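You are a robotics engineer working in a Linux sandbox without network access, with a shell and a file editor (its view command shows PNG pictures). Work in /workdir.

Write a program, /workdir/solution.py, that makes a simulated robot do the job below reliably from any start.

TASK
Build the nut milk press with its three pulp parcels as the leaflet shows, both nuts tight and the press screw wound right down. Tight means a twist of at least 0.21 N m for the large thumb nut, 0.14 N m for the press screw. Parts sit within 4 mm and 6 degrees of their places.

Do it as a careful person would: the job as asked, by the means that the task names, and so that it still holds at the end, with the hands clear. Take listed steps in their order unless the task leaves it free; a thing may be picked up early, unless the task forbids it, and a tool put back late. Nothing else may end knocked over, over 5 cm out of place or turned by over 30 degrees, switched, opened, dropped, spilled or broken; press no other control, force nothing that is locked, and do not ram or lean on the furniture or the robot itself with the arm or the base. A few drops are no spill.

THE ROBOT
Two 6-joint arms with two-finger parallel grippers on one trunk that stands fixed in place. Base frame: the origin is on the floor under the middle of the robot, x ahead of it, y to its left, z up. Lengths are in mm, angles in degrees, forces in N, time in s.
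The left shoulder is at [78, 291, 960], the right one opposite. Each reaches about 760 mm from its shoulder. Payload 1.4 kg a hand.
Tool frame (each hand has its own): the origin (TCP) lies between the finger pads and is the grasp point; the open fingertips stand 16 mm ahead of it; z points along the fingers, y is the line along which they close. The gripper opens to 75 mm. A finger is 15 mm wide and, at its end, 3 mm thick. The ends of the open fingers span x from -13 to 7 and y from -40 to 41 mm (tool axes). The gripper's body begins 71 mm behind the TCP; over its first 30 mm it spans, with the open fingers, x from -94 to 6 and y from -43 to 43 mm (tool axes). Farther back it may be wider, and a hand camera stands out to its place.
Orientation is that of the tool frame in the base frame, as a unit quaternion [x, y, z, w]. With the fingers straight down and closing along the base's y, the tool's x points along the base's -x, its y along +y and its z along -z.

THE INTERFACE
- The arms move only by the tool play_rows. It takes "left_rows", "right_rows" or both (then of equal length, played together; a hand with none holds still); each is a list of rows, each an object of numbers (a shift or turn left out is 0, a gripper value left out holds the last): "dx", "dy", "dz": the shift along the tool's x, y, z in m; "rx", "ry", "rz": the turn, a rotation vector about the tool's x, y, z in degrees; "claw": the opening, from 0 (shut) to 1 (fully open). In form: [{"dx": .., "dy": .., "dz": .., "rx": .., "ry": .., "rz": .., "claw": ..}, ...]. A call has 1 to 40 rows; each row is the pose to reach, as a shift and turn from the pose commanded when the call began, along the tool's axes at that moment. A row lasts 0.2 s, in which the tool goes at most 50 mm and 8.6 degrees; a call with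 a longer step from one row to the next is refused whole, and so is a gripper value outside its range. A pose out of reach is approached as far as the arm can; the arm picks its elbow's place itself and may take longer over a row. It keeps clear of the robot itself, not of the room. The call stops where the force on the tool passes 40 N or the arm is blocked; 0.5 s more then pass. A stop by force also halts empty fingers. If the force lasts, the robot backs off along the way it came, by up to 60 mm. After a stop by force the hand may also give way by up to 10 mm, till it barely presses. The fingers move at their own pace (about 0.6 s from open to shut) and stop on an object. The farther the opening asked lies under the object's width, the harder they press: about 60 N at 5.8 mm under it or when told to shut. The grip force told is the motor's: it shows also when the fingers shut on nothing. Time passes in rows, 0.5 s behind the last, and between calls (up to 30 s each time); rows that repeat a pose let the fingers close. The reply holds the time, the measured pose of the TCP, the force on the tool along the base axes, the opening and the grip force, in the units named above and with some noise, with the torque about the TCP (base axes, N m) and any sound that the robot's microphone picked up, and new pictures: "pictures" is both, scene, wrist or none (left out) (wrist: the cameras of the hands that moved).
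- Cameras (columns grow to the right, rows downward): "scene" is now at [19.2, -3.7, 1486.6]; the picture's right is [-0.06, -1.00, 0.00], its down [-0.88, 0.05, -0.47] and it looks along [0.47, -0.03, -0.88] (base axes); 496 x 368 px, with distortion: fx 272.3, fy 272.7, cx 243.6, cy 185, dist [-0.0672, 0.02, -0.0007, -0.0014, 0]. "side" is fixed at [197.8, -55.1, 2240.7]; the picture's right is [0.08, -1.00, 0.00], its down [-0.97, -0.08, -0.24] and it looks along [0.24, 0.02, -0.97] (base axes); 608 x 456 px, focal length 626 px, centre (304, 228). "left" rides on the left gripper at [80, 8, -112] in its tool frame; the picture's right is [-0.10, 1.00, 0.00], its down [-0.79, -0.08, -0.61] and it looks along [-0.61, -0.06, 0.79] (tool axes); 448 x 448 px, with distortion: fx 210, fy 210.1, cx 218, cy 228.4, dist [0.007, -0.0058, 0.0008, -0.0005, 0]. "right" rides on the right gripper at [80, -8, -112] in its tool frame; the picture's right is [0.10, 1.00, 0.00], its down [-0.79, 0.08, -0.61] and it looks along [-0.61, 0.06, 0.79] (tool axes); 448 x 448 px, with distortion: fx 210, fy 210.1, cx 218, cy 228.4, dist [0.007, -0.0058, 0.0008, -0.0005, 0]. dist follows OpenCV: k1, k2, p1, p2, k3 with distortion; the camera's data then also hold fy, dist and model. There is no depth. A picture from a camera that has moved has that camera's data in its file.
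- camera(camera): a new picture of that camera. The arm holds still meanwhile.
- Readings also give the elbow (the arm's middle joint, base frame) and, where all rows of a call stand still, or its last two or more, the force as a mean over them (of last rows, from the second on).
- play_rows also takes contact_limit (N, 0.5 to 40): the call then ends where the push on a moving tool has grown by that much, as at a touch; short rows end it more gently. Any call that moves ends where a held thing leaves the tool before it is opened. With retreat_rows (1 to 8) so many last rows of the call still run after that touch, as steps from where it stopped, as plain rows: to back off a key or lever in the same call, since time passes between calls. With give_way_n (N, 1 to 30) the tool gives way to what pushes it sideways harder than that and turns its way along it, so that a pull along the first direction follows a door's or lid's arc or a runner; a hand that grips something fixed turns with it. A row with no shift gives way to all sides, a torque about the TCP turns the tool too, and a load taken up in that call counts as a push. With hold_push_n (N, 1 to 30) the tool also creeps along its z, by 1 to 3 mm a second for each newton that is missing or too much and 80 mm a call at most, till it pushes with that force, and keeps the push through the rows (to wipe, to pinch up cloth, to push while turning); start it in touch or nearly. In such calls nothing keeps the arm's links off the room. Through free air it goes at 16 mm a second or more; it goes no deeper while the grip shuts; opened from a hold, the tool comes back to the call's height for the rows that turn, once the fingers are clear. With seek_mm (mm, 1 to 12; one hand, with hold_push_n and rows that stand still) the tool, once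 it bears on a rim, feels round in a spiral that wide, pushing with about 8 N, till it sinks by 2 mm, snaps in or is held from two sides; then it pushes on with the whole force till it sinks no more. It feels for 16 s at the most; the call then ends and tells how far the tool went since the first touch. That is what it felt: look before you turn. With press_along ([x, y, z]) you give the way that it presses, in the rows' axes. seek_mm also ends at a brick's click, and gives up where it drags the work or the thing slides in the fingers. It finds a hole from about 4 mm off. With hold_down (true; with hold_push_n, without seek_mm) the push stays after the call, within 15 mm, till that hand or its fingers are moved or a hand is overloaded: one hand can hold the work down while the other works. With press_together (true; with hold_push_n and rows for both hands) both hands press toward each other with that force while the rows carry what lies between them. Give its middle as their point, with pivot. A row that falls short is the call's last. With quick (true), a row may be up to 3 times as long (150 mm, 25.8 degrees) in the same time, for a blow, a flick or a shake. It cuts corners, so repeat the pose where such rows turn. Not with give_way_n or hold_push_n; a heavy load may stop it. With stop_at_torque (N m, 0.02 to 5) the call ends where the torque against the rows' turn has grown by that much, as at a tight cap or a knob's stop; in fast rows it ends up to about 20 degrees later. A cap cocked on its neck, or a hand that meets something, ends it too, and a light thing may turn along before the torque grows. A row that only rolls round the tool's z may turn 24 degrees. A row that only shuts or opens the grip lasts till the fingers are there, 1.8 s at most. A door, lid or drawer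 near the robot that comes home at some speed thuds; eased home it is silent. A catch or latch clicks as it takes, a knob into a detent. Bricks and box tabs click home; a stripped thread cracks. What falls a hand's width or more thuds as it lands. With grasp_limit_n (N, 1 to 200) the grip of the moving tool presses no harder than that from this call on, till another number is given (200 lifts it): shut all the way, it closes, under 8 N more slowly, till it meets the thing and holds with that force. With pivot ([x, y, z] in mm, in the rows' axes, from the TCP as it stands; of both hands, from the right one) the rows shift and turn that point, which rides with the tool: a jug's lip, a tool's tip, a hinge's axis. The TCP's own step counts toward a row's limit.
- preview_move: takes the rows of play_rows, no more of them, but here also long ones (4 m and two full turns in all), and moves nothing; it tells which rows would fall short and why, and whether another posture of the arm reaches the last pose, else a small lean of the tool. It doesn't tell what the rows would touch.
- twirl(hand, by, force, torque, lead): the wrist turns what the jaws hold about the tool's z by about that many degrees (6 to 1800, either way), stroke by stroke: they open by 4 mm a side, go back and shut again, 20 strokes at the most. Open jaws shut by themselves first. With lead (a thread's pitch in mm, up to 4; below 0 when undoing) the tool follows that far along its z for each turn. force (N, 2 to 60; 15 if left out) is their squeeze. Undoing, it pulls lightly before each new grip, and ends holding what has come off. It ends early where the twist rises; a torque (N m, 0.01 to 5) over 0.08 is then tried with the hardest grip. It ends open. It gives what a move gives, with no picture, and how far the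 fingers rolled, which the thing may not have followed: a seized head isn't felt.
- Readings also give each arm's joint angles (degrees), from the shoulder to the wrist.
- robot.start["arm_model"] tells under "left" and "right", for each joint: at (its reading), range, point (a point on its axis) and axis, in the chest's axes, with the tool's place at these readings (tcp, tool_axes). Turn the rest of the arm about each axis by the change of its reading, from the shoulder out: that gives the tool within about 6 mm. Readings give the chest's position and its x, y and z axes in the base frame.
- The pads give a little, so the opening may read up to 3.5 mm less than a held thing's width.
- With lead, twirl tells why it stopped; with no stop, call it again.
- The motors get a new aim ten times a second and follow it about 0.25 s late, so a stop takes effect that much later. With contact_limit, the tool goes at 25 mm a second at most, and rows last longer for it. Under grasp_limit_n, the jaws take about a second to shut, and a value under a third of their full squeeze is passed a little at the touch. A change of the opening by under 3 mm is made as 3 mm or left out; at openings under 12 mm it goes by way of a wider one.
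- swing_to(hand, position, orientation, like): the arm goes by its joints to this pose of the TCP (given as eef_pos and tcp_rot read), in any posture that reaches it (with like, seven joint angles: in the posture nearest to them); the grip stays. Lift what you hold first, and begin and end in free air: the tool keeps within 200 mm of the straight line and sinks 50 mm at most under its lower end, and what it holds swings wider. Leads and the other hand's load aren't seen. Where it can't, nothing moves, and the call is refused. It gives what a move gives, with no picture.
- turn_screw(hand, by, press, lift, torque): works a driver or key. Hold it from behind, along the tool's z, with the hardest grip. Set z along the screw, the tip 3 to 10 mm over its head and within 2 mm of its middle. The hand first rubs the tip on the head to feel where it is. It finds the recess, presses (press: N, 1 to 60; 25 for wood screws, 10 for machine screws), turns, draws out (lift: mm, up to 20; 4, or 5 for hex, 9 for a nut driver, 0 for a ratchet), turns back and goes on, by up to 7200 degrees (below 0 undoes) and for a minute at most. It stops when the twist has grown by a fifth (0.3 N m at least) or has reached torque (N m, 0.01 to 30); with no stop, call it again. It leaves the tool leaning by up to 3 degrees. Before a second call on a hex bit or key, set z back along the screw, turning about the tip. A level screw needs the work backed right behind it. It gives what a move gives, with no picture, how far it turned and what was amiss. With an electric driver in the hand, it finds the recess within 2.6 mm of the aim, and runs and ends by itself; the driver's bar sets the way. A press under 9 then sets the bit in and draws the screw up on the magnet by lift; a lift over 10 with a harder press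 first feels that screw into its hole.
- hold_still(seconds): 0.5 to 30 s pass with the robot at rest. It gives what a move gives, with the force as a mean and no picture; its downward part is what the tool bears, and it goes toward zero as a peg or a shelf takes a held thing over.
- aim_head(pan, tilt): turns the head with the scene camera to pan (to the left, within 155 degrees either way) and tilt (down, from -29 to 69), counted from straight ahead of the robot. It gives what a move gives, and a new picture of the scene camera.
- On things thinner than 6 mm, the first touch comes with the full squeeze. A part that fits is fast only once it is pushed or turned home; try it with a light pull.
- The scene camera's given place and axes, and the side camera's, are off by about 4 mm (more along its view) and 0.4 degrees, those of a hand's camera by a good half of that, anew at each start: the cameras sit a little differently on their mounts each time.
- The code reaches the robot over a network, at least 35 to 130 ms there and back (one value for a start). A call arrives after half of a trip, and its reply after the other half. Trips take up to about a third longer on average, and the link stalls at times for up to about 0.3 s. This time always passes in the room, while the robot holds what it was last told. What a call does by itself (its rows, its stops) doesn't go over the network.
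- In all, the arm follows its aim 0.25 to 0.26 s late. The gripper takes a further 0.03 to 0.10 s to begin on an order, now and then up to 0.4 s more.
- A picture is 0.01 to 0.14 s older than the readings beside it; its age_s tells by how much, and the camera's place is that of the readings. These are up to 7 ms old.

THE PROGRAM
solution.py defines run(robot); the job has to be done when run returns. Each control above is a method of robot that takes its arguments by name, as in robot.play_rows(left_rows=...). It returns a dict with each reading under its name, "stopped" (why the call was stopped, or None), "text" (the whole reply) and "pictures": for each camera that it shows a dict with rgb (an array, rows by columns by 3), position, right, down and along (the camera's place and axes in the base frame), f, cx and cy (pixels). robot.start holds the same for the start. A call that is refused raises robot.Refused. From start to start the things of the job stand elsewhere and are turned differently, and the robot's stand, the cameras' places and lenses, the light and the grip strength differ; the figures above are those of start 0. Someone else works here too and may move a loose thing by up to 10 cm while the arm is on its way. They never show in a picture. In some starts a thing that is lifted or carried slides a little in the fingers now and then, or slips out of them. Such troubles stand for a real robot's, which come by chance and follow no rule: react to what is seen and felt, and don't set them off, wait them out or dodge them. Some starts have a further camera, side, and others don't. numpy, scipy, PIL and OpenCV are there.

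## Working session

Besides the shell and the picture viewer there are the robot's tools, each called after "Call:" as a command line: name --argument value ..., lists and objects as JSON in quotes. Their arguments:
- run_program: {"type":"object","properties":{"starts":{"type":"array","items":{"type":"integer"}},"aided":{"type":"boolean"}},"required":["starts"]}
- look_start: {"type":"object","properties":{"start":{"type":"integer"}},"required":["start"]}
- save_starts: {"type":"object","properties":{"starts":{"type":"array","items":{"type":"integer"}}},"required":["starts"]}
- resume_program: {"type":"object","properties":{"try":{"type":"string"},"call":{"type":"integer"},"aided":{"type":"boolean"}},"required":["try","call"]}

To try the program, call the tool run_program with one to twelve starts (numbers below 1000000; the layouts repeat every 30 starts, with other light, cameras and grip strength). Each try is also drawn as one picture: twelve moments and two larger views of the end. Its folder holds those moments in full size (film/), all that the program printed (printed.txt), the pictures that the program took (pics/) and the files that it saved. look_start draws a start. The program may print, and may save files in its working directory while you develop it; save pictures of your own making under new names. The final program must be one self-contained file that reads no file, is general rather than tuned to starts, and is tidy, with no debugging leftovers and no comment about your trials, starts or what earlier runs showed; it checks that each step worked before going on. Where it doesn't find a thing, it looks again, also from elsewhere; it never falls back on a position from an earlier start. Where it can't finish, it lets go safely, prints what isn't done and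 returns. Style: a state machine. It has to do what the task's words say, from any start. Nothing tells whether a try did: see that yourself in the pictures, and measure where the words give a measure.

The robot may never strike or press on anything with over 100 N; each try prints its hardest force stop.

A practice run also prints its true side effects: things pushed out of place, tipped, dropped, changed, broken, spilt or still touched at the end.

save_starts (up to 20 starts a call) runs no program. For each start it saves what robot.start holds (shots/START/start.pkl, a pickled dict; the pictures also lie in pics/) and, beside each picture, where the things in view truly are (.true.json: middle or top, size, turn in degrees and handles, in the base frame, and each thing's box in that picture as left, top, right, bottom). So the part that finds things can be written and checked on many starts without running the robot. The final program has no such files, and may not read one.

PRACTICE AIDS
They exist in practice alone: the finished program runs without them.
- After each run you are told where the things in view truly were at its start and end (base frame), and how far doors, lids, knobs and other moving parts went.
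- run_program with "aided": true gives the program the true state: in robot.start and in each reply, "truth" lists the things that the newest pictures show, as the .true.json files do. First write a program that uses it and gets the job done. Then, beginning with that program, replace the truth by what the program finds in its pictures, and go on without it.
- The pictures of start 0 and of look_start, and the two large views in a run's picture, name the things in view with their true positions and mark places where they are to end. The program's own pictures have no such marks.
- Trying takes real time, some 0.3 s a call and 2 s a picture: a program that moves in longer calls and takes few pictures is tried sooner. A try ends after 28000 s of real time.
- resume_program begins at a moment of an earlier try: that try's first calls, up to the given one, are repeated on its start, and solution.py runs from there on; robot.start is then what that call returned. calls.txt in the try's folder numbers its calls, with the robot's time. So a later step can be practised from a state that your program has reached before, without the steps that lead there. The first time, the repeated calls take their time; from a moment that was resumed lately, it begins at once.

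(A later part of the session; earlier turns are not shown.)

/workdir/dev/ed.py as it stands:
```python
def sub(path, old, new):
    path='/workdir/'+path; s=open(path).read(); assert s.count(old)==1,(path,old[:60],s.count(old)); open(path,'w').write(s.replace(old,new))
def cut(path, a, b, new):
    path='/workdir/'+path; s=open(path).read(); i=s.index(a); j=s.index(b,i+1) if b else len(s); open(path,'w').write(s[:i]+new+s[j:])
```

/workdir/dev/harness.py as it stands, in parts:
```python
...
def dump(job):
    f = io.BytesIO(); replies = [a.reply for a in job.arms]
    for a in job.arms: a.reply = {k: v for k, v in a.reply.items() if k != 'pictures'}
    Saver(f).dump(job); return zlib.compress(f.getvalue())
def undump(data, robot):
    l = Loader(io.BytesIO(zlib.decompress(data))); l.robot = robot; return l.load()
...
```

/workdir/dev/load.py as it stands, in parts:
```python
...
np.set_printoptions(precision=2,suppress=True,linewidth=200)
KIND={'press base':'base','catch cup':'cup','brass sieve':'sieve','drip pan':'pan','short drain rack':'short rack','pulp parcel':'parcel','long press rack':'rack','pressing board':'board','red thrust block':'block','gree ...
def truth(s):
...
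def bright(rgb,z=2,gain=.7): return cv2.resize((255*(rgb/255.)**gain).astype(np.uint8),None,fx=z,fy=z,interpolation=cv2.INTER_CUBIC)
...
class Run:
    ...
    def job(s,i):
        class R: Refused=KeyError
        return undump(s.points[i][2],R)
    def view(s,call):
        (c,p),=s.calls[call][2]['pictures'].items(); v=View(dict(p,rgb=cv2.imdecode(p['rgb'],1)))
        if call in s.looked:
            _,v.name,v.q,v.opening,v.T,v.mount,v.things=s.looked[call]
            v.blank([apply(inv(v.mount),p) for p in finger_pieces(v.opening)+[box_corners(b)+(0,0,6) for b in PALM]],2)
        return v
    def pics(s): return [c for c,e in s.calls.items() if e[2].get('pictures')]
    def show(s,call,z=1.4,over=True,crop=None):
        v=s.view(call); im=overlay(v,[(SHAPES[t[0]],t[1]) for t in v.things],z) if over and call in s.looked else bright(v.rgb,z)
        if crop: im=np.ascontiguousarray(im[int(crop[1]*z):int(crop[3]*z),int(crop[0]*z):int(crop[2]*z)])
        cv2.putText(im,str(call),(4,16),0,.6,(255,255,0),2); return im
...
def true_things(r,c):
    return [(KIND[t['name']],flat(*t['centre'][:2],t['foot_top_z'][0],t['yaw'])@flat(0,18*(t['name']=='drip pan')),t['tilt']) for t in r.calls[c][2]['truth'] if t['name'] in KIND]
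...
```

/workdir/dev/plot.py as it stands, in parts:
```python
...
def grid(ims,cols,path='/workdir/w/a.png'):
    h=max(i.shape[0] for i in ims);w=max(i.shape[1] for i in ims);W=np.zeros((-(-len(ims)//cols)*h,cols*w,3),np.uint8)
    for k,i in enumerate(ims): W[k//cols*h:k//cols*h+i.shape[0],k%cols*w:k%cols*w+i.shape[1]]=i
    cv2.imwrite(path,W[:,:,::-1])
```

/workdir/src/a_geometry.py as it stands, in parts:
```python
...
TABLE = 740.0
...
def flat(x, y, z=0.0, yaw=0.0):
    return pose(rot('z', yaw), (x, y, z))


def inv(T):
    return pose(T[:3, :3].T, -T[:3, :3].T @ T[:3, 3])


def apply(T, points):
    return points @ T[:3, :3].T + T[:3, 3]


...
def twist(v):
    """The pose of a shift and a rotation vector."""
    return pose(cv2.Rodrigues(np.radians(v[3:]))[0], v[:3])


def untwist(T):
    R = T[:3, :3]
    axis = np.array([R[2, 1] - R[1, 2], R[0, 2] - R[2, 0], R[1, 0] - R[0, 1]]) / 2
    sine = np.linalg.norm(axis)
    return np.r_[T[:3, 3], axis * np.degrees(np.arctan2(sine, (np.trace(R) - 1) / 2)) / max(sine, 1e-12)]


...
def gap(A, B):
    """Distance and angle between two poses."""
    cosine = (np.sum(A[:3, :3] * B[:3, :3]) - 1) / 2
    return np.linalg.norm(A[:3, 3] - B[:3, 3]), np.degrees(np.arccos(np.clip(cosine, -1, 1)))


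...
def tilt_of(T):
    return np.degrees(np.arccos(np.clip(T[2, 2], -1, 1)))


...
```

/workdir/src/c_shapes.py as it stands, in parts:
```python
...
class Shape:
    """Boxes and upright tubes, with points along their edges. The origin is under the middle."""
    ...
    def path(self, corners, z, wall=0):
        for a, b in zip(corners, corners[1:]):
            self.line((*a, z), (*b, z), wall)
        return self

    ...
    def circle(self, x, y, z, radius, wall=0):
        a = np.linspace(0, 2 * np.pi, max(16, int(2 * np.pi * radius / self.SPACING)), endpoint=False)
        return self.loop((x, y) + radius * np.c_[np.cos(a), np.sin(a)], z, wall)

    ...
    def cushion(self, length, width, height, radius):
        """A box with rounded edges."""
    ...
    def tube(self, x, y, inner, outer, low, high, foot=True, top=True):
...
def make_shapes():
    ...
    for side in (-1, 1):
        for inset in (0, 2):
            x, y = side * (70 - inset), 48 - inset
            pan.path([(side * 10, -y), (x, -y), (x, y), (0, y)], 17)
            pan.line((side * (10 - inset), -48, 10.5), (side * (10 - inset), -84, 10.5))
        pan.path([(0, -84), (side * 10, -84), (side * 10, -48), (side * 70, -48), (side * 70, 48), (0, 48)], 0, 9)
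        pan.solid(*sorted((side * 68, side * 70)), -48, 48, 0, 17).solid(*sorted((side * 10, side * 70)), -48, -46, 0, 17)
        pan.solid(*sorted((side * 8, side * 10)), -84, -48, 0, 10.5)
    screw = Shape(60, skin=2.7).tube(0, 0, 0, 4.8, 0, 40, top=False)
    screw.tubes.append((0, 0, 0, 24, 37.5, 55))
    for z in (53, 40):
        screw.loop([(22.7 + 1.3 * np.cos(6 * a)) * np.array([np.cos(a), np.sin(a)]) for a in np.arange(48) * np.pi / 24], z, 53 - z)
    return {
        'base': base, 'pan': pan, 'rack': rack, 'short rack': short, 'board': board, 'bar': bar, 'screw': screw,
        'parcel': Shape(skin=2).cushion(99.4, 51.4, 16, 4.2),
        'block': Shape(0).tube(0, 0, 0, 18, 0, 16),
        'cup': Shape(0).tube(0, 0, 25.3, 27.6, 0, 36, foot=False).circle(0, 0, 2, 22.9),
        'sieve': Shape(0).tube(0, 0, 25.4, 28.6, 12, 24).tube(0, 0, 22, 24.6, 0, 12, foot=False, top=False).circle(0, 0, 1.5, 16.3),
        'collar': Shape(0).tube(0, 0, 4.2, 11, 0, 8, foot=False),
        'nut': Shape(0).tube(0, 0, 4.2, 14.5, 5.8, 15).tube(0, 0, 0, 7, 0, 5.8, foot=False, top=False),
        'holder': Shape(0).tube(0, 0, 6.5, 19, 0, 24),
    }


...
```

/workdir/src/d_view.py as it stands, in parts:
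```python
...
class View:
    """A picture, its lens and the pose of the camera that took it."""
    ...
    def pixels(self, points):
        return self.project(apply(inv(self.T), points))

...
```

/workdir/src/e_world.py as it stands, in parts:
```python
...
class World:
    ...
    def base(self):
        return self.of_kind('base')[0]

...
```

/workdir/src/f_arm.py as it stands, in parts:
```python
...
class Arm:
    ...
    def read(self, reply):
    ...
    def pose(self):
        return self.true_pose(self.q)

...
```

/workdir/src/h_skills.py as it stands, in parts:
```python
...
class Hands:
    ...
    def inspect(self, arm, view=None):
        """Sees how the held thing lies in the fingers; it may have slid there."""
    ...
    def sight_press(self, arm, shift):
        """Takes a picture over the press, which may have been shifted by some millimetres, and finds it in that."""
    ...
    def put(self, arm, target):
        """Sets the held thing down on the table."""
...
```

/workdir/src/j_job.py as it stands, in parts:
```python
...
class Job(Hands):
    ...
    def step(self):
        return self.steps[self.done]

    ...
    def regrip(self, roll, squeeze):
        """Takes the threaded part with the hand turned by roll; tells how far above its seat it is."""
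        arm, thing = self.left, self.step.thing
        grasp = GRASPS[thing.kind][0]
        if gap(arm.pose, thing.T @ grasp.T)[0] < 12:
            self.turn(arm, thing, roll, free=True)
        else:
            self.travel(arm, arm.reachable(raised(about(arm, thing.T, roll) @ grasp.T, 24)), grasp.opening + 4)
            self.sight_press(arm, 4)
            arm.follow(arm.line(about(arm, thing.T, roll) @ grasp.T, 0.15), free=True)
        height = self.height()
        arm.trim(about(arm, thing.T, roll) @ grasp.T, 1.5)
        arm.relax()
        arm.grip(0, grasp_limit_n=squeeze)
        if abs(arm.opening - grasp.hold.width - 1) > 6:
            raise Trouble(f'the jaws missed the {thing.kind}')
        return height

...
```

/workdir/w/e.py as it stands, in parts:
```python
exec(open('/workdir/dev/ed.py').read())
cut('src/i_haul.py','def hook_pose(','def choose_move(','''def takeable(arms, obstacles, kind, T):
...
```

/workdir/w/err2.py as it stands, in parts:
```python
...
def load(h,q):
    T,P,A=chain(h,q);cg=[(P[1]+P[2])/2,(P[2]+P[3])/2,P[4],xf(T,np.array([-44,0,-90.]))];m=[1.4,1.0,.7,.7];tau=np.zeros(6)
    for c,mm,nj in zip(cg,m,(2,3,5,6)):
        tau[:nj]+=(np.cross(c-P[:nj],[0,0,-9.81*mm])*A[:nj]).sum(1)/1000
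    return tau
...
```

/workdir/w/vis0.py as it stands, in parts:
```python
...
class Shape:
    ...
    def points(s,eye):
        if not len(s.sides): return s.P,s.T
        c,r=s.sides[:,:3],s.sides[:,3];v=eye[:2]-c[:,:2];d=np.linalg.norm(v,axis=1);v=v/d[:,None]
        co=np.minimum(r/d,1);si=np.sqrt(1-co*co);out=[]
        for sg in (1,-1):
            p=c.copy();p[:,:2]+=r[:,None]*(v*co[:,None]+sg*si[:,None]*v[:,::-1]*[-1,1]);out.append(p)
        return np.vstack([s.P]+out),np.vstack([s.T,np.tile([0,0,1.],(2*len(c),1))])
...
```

```bash
cd /workdir && cat > dev/x.py <<'E'
exec(open('/workdir/dev/load.py').read())
import collections
ZC={'cup':18,'sieve':12,'block':8,'collar':4,'nut':7.5,'parcel':8,'rack':4,'short rack':5,'board':8,'bar':7,'pan':8.5}
stat=collections.defaultdict(list)
for st in range(102,114):
    r=Run(f'021_start{st}'); ep=[]; eps=[]
    for c in r.pics():
        if c not in r.looked: continue
        _,name,q,op,VT,mount,th=r.looked[c]; held=[t for t in th if t[3]]
        if not held or held[0][0]=='screw':
            if ep: eps.append(ep)
            ep=[]; continue
        k,T,qual=held[0][:3]; cen=apply(T,np.array([0,-18*(k=='pan'),ZC[k]],float))
        tr=[t for t in r.calls[c][2]['truth'] if KIND.get(t['name'])==k]
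        if not tr: continue
        t=min(tr,key=lambda t:np.linalg.norm(cen-t['centre']))
        if np.linalg.norm(cen-t['centre'])>40: continue
        # frame offset from the standing things
        offs=[]
        for k2,T2,q2,h2,f2 in th:
            if not h2 and q2 and q2>.6 and k2 in ZC and not f2:
                c2=apply(T2,np.array([0,-18*(k2=='pan'),ZC[k2]],float)); cand=[np.array(u['centre'])-c2 for u in r.calls[c][2]['truth'] if KIND.get(u['name'])==k2]
                if cand and min(map(np.linalg.norm,cand))<15: offs.append(min(cand,key=np.linalg.norm))
            if k2=='base' and q2 and q2>.6:
                b=[U for kk,U,_ in true_things(r,c) if kk=='base']
                if b: offs+=[(b[0][:3,3]-T2[:3,3])*(1,1,0)]*3
        off=np.median(offs,axis=0) if offs else None
        tool_=VT@inv(mount)
        if off is not None: ep.append((c,k,qual or 0,tool_[:3,:3].T@(t['centre']-off-cen),apply(inv(tool_),t['centre']-off),tilt_of(T),t['tilt']))
    for ep in eps:
        k=ep[0][1]; e=ep[min(len(ep)-1,3)]
        stat[k].append(np.r_[e[3],e[5]-e[6],e[2]])
        if len(ep)>1 and np.linalg.norm(e[4]-ep[0][4])>5: print('moved',st,k,[(x[0],x[4].round().tolist(),x[6],round(x[5]),round(x[2],2)) for x in ep[:4]])
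for k,v in stat.items():
    v=np.array(v); print(k,len(v),'mean',np.median(v,0),'sd',v.std(0),'big',(np.linalg.norm(v[:,:3],axis=1)>3.5).sum())
E
python dev/x.py | cut -c1-250
```

```text
moved 104 cup [(194, [0.0, 0.0, 20.0], 0, 7, np.float64(0.63)), (197, [7.0, -1.0, 11.0], 31, 8, np.float64(0.19)), (200, [9.0, -1.0, 8.0], 41, 9, np.float64(0.2)), (281, [9.0, -1.0, 6.0], 47, 7, np.float64(0.24))]
moved 109 bar [(124, [1.0, 0.0, 13.0], 1, 1, np.float64(0.82)), (127, [6.0, -1.0, 23.0], 2, 1, np.float64(0.74)), (143, [5.0, -1.0, 24.0], 7, 7, np.float64(0.84))]
moved 109 parcel [(563, [-5.0, -3.0, 12.0], 1, 1, np.float64(0.86)), (566, [1.0, 0.0, 20.0], 10, 10, np.float64(0.72)), (569, [0.0, 0.0, 20.0], 10, 9, np.float64(0.73)), (576, [0.0, 1.0, 20.0], 10, 10, np.float64(0.71))]
moved 112 parcel [(474, [-3.0, -1.0, 10.0], 1, 2, np.float64(0.81)), (477, [-3.0, 3.0, 13.0], 2, 1, np.float64(0.83))]
moved 113 parcel [(736, [-1.0, 0.0, 13.0], 1, 0, np.float64(0.86)), (739, [2.0, 0.0, 19.0], 1, 1, np.float64(0.82)), (742, [2.0, 0.0, 19.0], 1, 0, np.float64(0.8)), (746, [2.0, 1.0, 19.0], 2, 1, np.float64(0.81))]
moved 113 collar [(957, [2.0, 6.0, 9.0], 0, 1, np.float64(0.79)), (960, [1.0, 1.0, 13.0], 1, 1, np.float64(0.79)), (963, [1.0, 1.0, 13.0], 1, 1, np.float64(0.79)), (968, [1.0, 0.0, 14.0], 1, 0, np.float64(0.77))]
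rack 36 mean [ 0.14  0.07  0.68 -0.1   0.74] sd [0.84 1.13 1.08 2.27 0.02] big 2
bar 21 mean [-0.43 -0.47  1.72  0.05  0.83] sd [0.93 0.83 1.01 0.71 0.02] big 1
board 17 mean [-0.27  0.08  1.84 -0.16  0.78] sd [0.93 0.99 1.25 0.65 0.04] big 4
collar 15 mean [ 0.91  0.14  0.52 -0.06  0.8 ] sd [1.28 1.25 0.9  0.57 0.03] big 0
cup 18 mean [0.84 0.25 0.25 0.22 0.68] sd [4.67 2.26 8.31 9.72 0.11] big 9
sieve 12 mean [ 0.1   0.09  1.16 -0.05  0.81] sd [0.63 0.36 0.52 0.48 0.02] big 0
pan 21 mean [ 2.26 -0.12  0.42  0.36  0.81] sd [2.12 1.38 1.42 2.17 0.04] big 9
short rack 17 mean [ 0.4   0.58  0.59 -0.23  0.72] sd [1.38 0.92 0.98 0.95 0.03] big 2
parcel 36 mean [ 1.44  0.63 -1.89 -0.77  0.82] sd [1.57 1.08 2.   1.15 0.03] big 13
block 11 mean [ 2.06 -0.02 -2.52 -1.53  0.85] sd [0.62 0.69 0.27 0.85 0.01] big 5
nut 6 mean [ 0.44  1.1  -0.36  1.49  0.84] sd [0.77 1.12 0.39 0.91 0.01] big 0
```

```bash
cd /workdir && sed -n 1,92p src/c_shapes.py && grep -n "def settle" -A32 src/d_wfind.py && cat > dev/x.py <<'E'
exec(open('/workdir/dev/load.py').read())
ims=[]
for st,c in ((109,289),(105,290),(102,373)):
    r=Run(f'021_start{st}')
    for o in (False,True): ims.append(r.show(c,3.4,o,(140,150,280,290)))
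grid(ims[::2]+ims[1::2],3)
E
python dev/x.py
```

```text
# ------------------------------------------------------------------ shapes of the parts and of the hand

class Shape:
    """Boxes and upright tubes, with points along their edges. The origin is under the middle."""
    SPACING = 3.0

    def __init__(self, period=180.0, skin=0.25):
        self.period = period                      # the turn after which it looks the same; 0 if round
        self.skin = skin                          # how far its solids may stand out of its true surface
        self.boxes, self.tubes = [], []
        self.points, self.tangents = np.zeros((0, 3)), np.zeros((0, 3))
        self.walls = np.zeros(0)                  # for points at a wall's foot, the height of that wall
        self.curves = np.zeros((0, 4, 3))         # points in rounded parts: middle, axis, two radii that span the arc

    def add(self, points, tangents, wall):
        self.points, self.tangents = np.vstack([self.points, points]), np.vstack([self.tangents, tangents])
        self.walls = np.r_[self.walls, np.full(len(points), wall)]
        return self

    def line(self, a, b, wall=0, spacing=SPACING):
        a, b = np.array(a, float), np.array(b, float)
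        length = np.linalg.norm(b - a)
        n = max(2, int(length / spacing))
        return self.add(a + np.outer((np.arange(n) + 0.5) / n, b - a), np.tile((b - a) / length, (n, 1)), wall)

    def path(self, corners, z, wall=0):
        for a, b in zip(corners, corners[1:]):
            self.line((*a, z), (*b, z), wall)
        return self

    def loop(self, xy, z, wall=0):
        ahead = np.roll(xy, -1, axis=0) - np.roll(xy, 1, axis=0)
        return self.add(np.c_[xy, np.full(len(xy), z)], np.pad(ahead / np.linalg.norm(ahead, axis=1)[:, None], ((0, 0), (0, 1))), wall)

    def circle(self, x, y, z, radius, wall=0):
        a = np.linspace(0, 2 * np.pi, max(16, int(2 * np.pi * radius / self.SPACING)), endpoint=False)
        return self.loop((x, y) + radius * np.c_[np.cos(a), np.sin(a)], z, wall)

    def solid(self, *bounds):
        self.boxes.append(np.array(bounds, float).reshape(3, 2))
        return self

    def box(self, y, length, width, low, high, foot=True):
        corners = [(i * length / 2, y + j * width / 2) for i, j in ((-1, -1), (1, -1), (1, 1), (-1, 1))]
        for z in (high, low)[:1 + foot]:
            self.path(corners + corners[:1], z, high - z)
        if high - low > 30:
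            for corner in corners:
                self.line((*corner, low), (*corner, high))
        return self.solid(-length / 2, length / 2, y - width / 2, y + width / 2, low, high)

    def rounded(self, a, b, first, second):
        """Part of a cylinder round the line from a to b, between two radii at right angles."""
        line = Shape().line(a, b)
        self.curves = np.vstack([self.curves, [(p, t, first, second) for p, t in zip(line.points, line.tangents)]])
        return self

    def cushion(self, length, width, height, radius):
        """A box with rounded edges."""
        half, middle = np.diag([length, width, height]) / 2 - radius * np.eye(3), np.array([0, 0, height / 2])
        for axis, first, second in ((0, 1, 2), (1, 2, 0), (2, 0, 1)):
            for i, j in ((-1, -1), (-1, 1), (1, -1), (1, 1)):
                corner = middle + i * half[first] + j * half[second]
                self.rounded(corner - half[axis], corner + half[axis], i * radius * np.eye(3)[first], j * radius * np.eye(3)[second])
        return self.solid(-length / 2, length / 2, -width / 2, width / 2, 0, height)

    def tube(self, x, y, inner, outer, low, high, foot=True, top=True):
        for radius, z, drawn in ((outer, high, top), (inner, high, top and inner), (outer, low, foot)):
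            if drawn:
                self.circle(x, y, z, radius, high - z)
        for i, j in ((-1, -1), (-1, 1), (1, -1), (1, 1)) if high - low > 5 else ():
            self.rounded((x, y, low), (x, y, high), (i * outer, 0, 0), (0, j * outer, 0))
        self.tubes.append((x, y, inner, outer, low, high))
        return self

    def edges(self, eye):
        """Edge points, their directions and walls, with the outlines of the rounded parts as seen from eye."""
        middle, axis, first, second = self.curves.transpose(1, 0, 2)
        square = (first ** 2).sum(1)
        a, b = (((eye - middle) * radius).sum(1) / square for radius in (first, second))
        outlines, directions = [], []
        for side in (-1, 1):
            angle = np.arctan2(b, a) + side * np.arccos(np.minimum(1 / np.hypot(a, b), 1))
            on_arc = angle % (2 * np.pi) < np.pi / 2
            outlines.append((middle + np.cos(angle)[:, None] * first + np.sin(angle)[:, None] * second)[on_arc])
            directions.append(axis[on_arc])
        points = np.vstack([self.points] + outlines)
        return points, np.vstack([self.tangents] + directions), np.pad(self.walls, (0, len(points) - len(self.walls)))

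    def hides(self, eye, points):
126:def settle(view, shape, T, sigmas, blockers):
127-    """Lays a part's edges on those in the picture; gives how well and how closely they match, and the pose."""
128-    prior = np.diag(np.square(np.multiply(sigmas, [1, 1, 1, 1, 1, 1 if shape.period else 1e-3])))
129-    for spread in (None, 1.6, 1.2, 0.9, 0.8):
130-        edges = Edges(view, shape, T, [(shape, T)] + blockers)
131-        if len(edges) < 8:
132-            return 0, 0, T
133-        uv, _, moves = edges.linearise(inv(view.T) @ T)
134-        if spread is None:
135-            T = T @ twist(best_shift(view, uv, edges.normals, moves, prior))
136-        else:
137-            offsets, trust = edges.match(uv, spread)
138-            T = T @ twist(np.linalg.solve(np.linalg.inv(prior) + moves.T @ (moves * trust[:, None]), moves.T @ (trust * offsets)))
139-    return trust.mean(), np.mean(trust * np.exp(-offsets ** 2)), T
```

View /workdir/w/a.png

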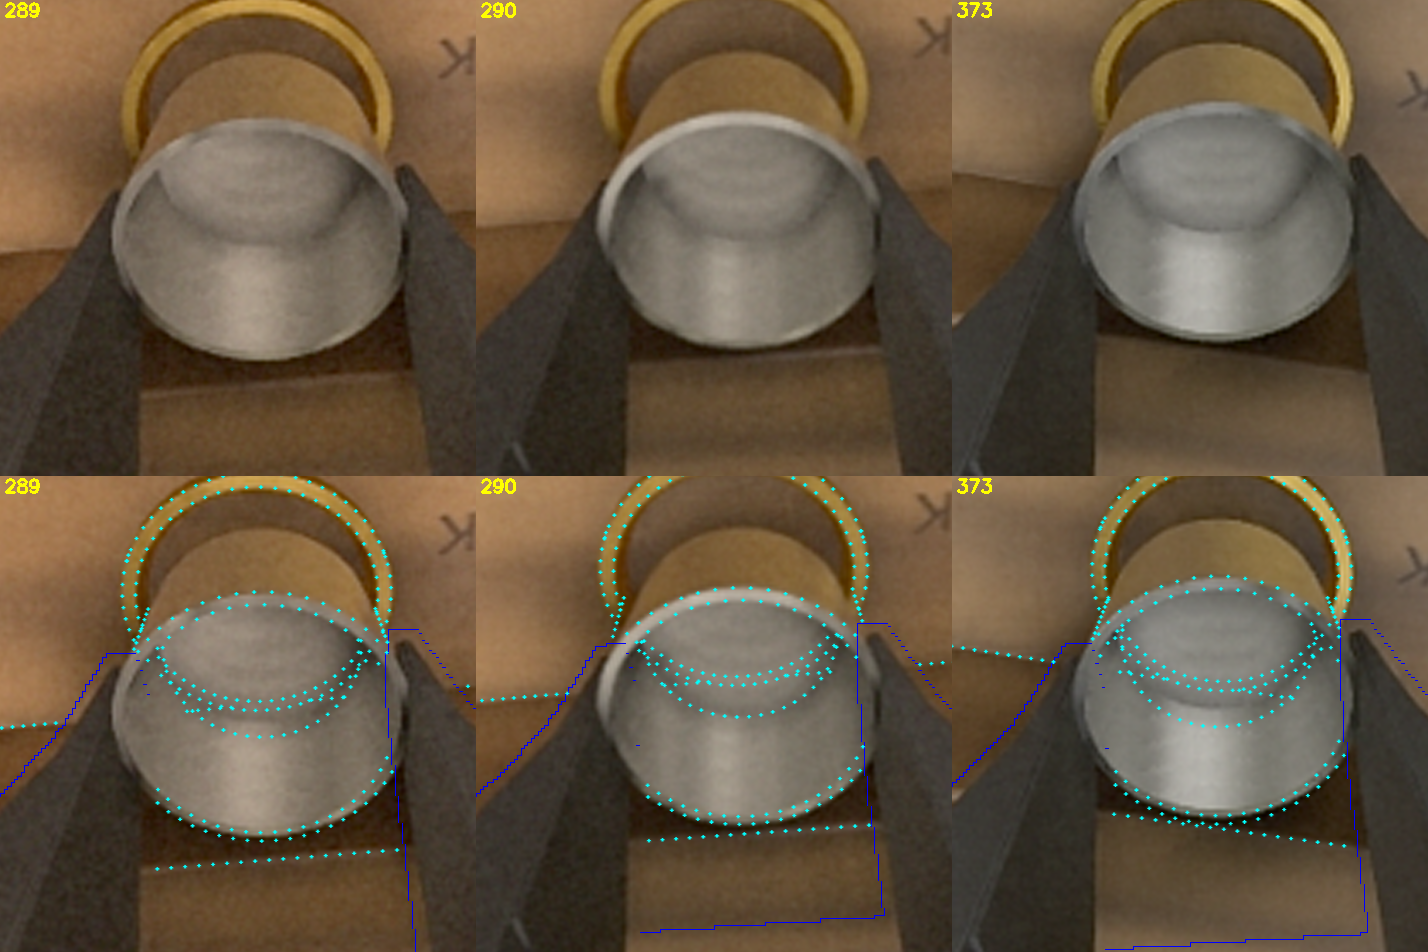

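```bash
cd /workdir && cat > dev/x.py <<'E'
exec(open('/workdir/dev/load.py').read())
ims=[]
def show(r,c,fitted):
    v=r.view(c); T=[t for t in v.things if t[0]=='cup'][0][1]
    if fitted is not None: T=fitted
    z=5;uv=v.pixels(apply(T,np.array([[0,0,18.]])))[0].astype(int); im=bright(v.rgb,z)
    a=np.linspace(0,2*np.pi,48)
    for rad,h,col in ((27.6,36,(0,255,255)),(27.6,0,(255,0,0)),(24,0,(0,255,0))):
        for p in v.pixels(apply(T,np.c_[rad*np.cos(a),rad*np.sin(a),0*a+h])): cv2.circle(im,tuple(np.round(((p+.5)*z-.5)).astype(int)),1,col,-1)
    x,y=np.clip(uv,50,398)
    return np.ascontiguousarray(im[(y-50)*z:(y+50)*z,(x-48)*z:(x+48)*z])
for st,cs in ((105,(281,290)),(112,(254,)),(106,(189,)),(111,(216,))):
    r=Run(f'021_start{st}')
    for c in cs: ims.append(show(r,c,None))
    if st==105: ims.append(show(r,max(k for k in r.pics() if k<275),None))
grid(ims,3)
E
python dev/x.py
```

```text
(no output)
```

View /workdir/w/a.png

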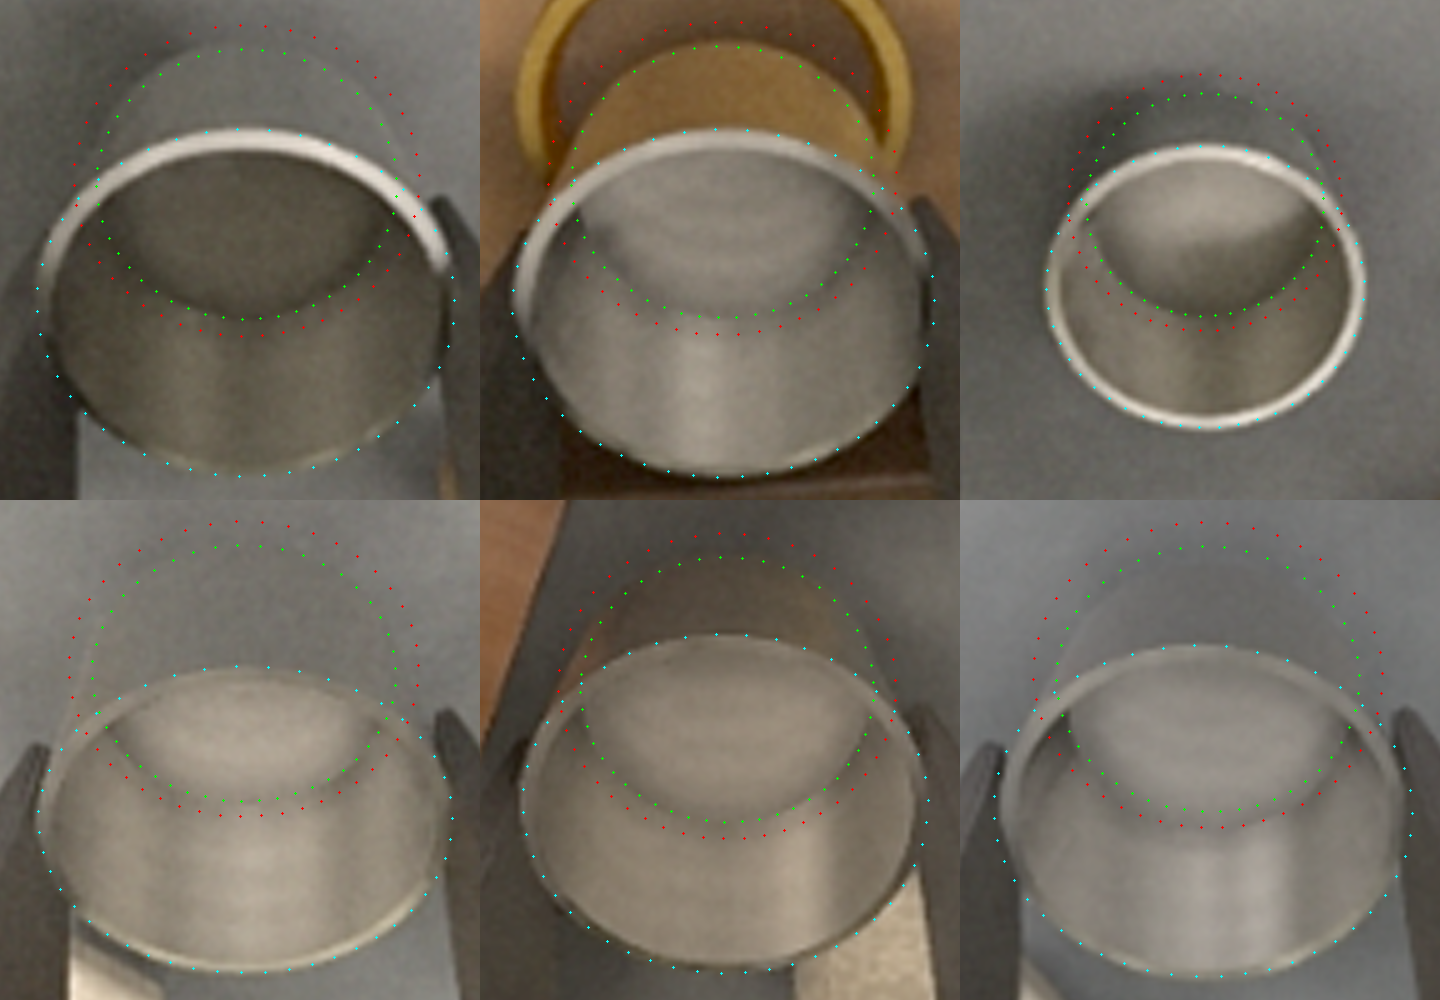

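```bash
cd /workdir && cat > dev/heldbench.py <<'E'
"""python dev/heldbench.py kinds [runs]: replays the pictures from the grip to the first lowering."""
exec(open('/workdir/dev/load.py').read())
import collections,os
ZC={'cup':18,'sieve':12,'block':8,'collar':4,'nut':7.5,'parcel':8,'rack':4,'short rack':5,'board':8,'bar':7,'pan':8.5}
kinds=sys.argv[1].split(','); stat=collections.defaultdict(list); trace=lambda *a:None
cache='/workdir/w/heldcases.pkl'
if not os.path.exists(cache):
    cases=[]
    for d in sorted(glob.glob('/workdir/runs/021*')+glob.glob('/workdir/runs/020*')):
        r=Run(d.split('/')[-1])
        for i,(c0,state,data) in enumerate(r.points):
            if state!='fit' or r.points[i-1][1]!='fetch': continue
            J=r.job(i); k=J.step.kind
            if k=='screw': continue
            cg=max(c for c,e in r.calls.items() if c<c0 and 'grasp_limit_n' in e[1]); pics=r.pics()
            before=r.looked[max(c for c in pics if c<cg)]; at=r.sent[cg][3]
            T0=min((t[1] for t in before[6] if t[0]==k),key=lambda T:gap(T,at)[0])
            seq=[c for c in pics if c>cg][:4]
            if not all(c in r.looked and any(t[3] for t in r.looked[c][6]) for c in seq): continue
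            cases.append((d[-3:],k,data,inv(at)@T0,[(c,r.calls[c][2],r.looked[c][2],r.looked[c][3]) for c in seq]))
    pickle.dump(cases,open(cache,'wb'))
class R: Refused=KeyError
for st,k,data,T,seq in pickle.load(open(cache,'rb')):
    if k not in kinds and kinds!=['all']: continue
    J=undump(data,R); arm=J.left; thing,grasp=arm.held,arm.grasp; arm.relax=lambda *a,**k:None
    T = twist(np.r_[0, 0, 0, -untwist(T @ grasp.T)[3:] * (1, 0, bool(thing.shape.period))]) @ T
    T[1, 3] -= apply(T, np.array([grasp.hold.x, grasp.hold.y, (grasp.hold.low + grasp.hold.high) / 2]))[1]
    J.world.put(thing, T, [1.0, 1.0, 0.8, 1, 1, 1], arm); qs=[]
    for n,(c,rep,q,op) in enumerate(seq):
        p=rep['pictures']['left']; v=View(dict(p,rgb=cv2.imdecode(p['rgb'],1))); v.q,v.opening=q,op; v.call=c; arm.q=q; arm.view=lambda:v
        try: J.inspect(arm) if n==0 else J.sight_press(arm,4 if n==1 else .5)
        except Trouble as e: print(st,k,e)
        qs.append(thing.quality or 0)
    cen=apply(thing.place,np.array([0,-18*(k=='pan'),ZC[k]],float)); tr=[t for t in rep['truth'] if KIND.get(t['name'])==k]; bs=[t for t in rep['truth'] if t['name']=='press base']
    if not tr or not bs: continue
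    t=min(tr,key=lambda t:np.linalg.norm(cen-t['centre'])); B=flat(*bs[0]['centre'][:2],TABLE,bs[0]['yaw'])
    e=arm.pose[:3,:3].T@(apply(J.world.base.T@inv(B),np.array(t['centre'],float))-cen)
    row=np.r_[e,tilt_of(thing.place)-t['tilt'],qs[0],qs[-1]]
    if np.linalg.norm(e)<15: stat[k].append(row)
    if np.linalg.norm(e[:2])>3 or abs(row[3])>3: print(' ',st,c,k,row)
for k,v in stat.items():
    v=np.array(v); print(k,len(v),'median',np.median(v,0),'sd',v.std(0))
E
time python dev/heldbench.py all
```

```text
Traceback (most recent call last):
  File "/workdir/dev/heldbench.py", line 34, in <module>
    cen=apply(thing.place,np.array([0,-18*(k=='pan'),ZC[k]],float)); tr=[t for t in rep['truth'] if KIND.get(t['name'])==k]; bs=[t for t in rep['truth'] if t['name']=='press base']
                                                                                    ~~~^^^^^^^^^
KeyError: 'truth'

real	0m7.460s
user	0m6.187s
sys	0m2.025s
```

```bash
cd /workdir && ls runs | tr '\n' ' ' | tail -c 700; echo; sed -i "s/    if k not in kinds and kinds!=\['all'\]: continue/    if k not in kinds and kinds!=['all'] or 'truth' not in seq[0][1]: continue/" dev/heldbench.py && time python dev/heldbench.py all
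```

```text
_start39 012_start40 012_start45 012_start46 012_start47 012_start48 012_start50 012_start55 012_start57 013_start2 013_start38 013_start39 014_start2 014_start39 014_start46 015_start2 015_start33 015_start39 015_start46 016_start2 016_start39 016_start46 017_start2 017_start40 017_start46 017_start63 018_start31 018_start34 018_start36 018_start40 018_start46 019_start36 020_start100 020_start101 020_start90 020_start91 020_start92 020_start93 020_start94 020_start95 020_start96 020_start97 020_start98 020_start99 021_start102 021_start103 021_start104 021_start105 021_start106 021_start107 021_start108 021_start109 021_start110 021_start111 021_start112 021_start113 022_start0 022_start1 
  102 373 cup [ 7.44 -0.76 -6.84  6.6   0.61  0.68]
  102 516 pan [ 3.65 -0.55  1.26  3.74  0.8   0.82]
  102 624 parcel [ 3.55  1.42 -4.2  -0.74  0.84  0.81]
  102 712 parcel [ 2.9   1.   -3.6  -1.33  0.85  0.76]
  102 1408 nut [-190.55   31.6    19.03    0.71    0.85    0.85]
  103 348 pan [ 2.99 -0.76  1.29  4.33  0.8   0.81]
  104 210 cup [ 23.51   1.22 -37.23 -32.22   0.63   0.28]
  105 1423 nut [-187.08   46.48   20.41    0.65    0.85    0.82]
  108 211 cup [-5.27 -0.96  6.3  -3.75  0.67  0.64]
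  108 383 pan [ 3.47 -0.53  0.77  3.33  0.8   0.82]
  108 947 collar [ 3.4  -0.56 -2.11 -0.11  0.86  0.85]
  108 1295 nut [-181.56   65.56   15.64    0.89    0.85    0.85]
  109 289 cup [ 4.08 -0.87 -2.01  5.36  0.64  0.72]
  109 440 pan [ 3.22 -0.07  0.21  2.67  0.81  0.83]
  109 576 parcel [3.29 2.39 4.71 0.18 0.86 0.68]
  111 227 cup [-3.25 -1.26  4.38 -3.27  0.69  0.71]
  111 676 rack [ 0.49 -3.17  1.08 -0.61  0.74  0.77]
  112 370 pan [2.66 0.25 0.7  3.43 0.8  0.81]
  112 1385 nut [-186.67   50.72   23.26    0.53    0.85    0.83]
  113 173 cup [3.2  0.18 0.18 4.84 0.67 0.68]
  113 342 pan [ 4.81 -0.06  1.22  3.03  0.79  0.81]
  113 465 parcel [ 3.66  1.75 -4.06 -2.34  0.84  0.8 ]
  113 518 rack [ -0.52   0.59  -2.15 -13.04   0.75   0.78]
  113 612 parcel [ 5.98  1.   -7.38 -3.85  0.76  0.76]
  113 678 rack [ 1.05 -3.38  3.13 -0.39  0.74  0.74]
  113 866 block [ 3.24  0.3  -2.82 -1.47  0.81  0.86]
cup 10 median [0.25 0.19 0.67 0.62 0.67 0.67] sd [3.45 0.73 3.45 3.29 0.03 0.04]
sieve 9 median [ 0.2   0.28  1.12 -0.07  0.77  0.81] sd [0.58 0.49 0.43 0.5  0.03 0.02]
pan 9 median [ 2.99 -0.22  0.77  3.03  0.8   0.81] sd [1.37 0.32 0.85 2.02 0.01 0.02]
short rack 9 median [0.41 0.88 0.53 0.02 0.72 0.72] sd [0.4  0.5  0.5  1.2  0.01 0.01]
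parcel 19 median [ 1.78  1.   -2.84 -0.8   0.84  0.8 ] sd [1.28 0.55 2.25 1.03 0.02 0.04]
rack 12 median [ 0.06  0.59  1.18 -0.14  0.76  0.75] sd [0.64 1.87 1.2  3.65 0.01 0.02]
board 6 median [-0.28  1.11  3.05 -0.57  0.74  0.78] sd [0.67 0.71 0.55 0.91 0.03 0.01]
block 6 median [ 2.48 -0.02 -2.68 -1.18  0.84  0.84] sd [0.57 0.47 0.27 0.53 0.02 0.02]
bar 6 median [-0.31  0.9   2.32 -0.43  0.82  0.84] sd [0.99 0.52 0.32 0.68 0.01 0.01]
collar 10 median [ 0.66 -0.32  0.49 -0.44  0.79  0.8 ] sd [1.19 0.72 1.23 0.47 0.03 0.03]
nut 4 median [ 0.36  1.04 -0.26  0.57  0.85  0.84] sd [0.42 0.63 0.57 0.66 0.   0.02]
real	2m9.950s
user	3m59.900s
sys	0m1.242s
```

```bash
cd /workdir && export OMP_NUM_THREADS=1 OPENBLAS_NUM_THREADS=1 && cp -r src w/src_021 && python - <<'E'
exec(open('/workdir/dev/ed.py').read())
sub('src/c_shapes.py',"""        'cup': Shape(0).tube(0, 0, 25.3, 27.6, 0, 36, foot=False).circle(0, 0, 2, 22.9),
""","")
sub('src/c_shapes.py',"""    screw = Shape(60,""","""    cup = Shape(0).circle(0, 0, 36, 27.6).circle(0, 0, 36, 25.3).circle(0, 0, 0, 24.7)
    cup.tubes += [(0, 0, 0, 24.7, 0, 14), (0, 0, 25.3, 27.6, 14, 36)]
    screw = Shape(60,""")
sub('src/c_shapes.py',"'screw': screw,","'screw': screw, 'cup': cup,")
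sub('src/c_shapes.py',"tube(0, 0, 0, 18, 0, 16)","tube(0, 0, 0, 17.6, 0, 16)")
sub('src/c_shapes.py',"cushion(99.4, 51.4, 16, 4.2)","cushion(98.2, 50.6, 16, 4.2)")
E
(python dev/heldbench.py cup,block > w/1.txt &  python dev/heldbench.py parcel > w/2.txt; wait; cat w/1.txt w/2.txt)
```

```text
  104 210 cup [ -3.61  -0.6  -12.65 -34.49   0.69   0.55]
cup 11 median [0.1  0.04 0.81 0.6  0.69 0.74] sd [ 1.21  0.66  4.01 10.06  0.03  0.07]
block 6 median [ 1.09 -0.33 -0.42 -0.41  0.83  0.84] sd [0.52 0.44 0.43 1.2  0.02 0.02]
  109 576 parcel [2.2  2.25 6.33 0.29 0.84 0.67]
  113 612 parcel [ 4.35  0.92 -5.36 -3.5   0.77  0.78]
parcel 19 median [ 0.76  0.98 -1.16 -0.85  0.84  0.81] sd [1.18 0.56 2.23 0.94 0.02 0.04]
```

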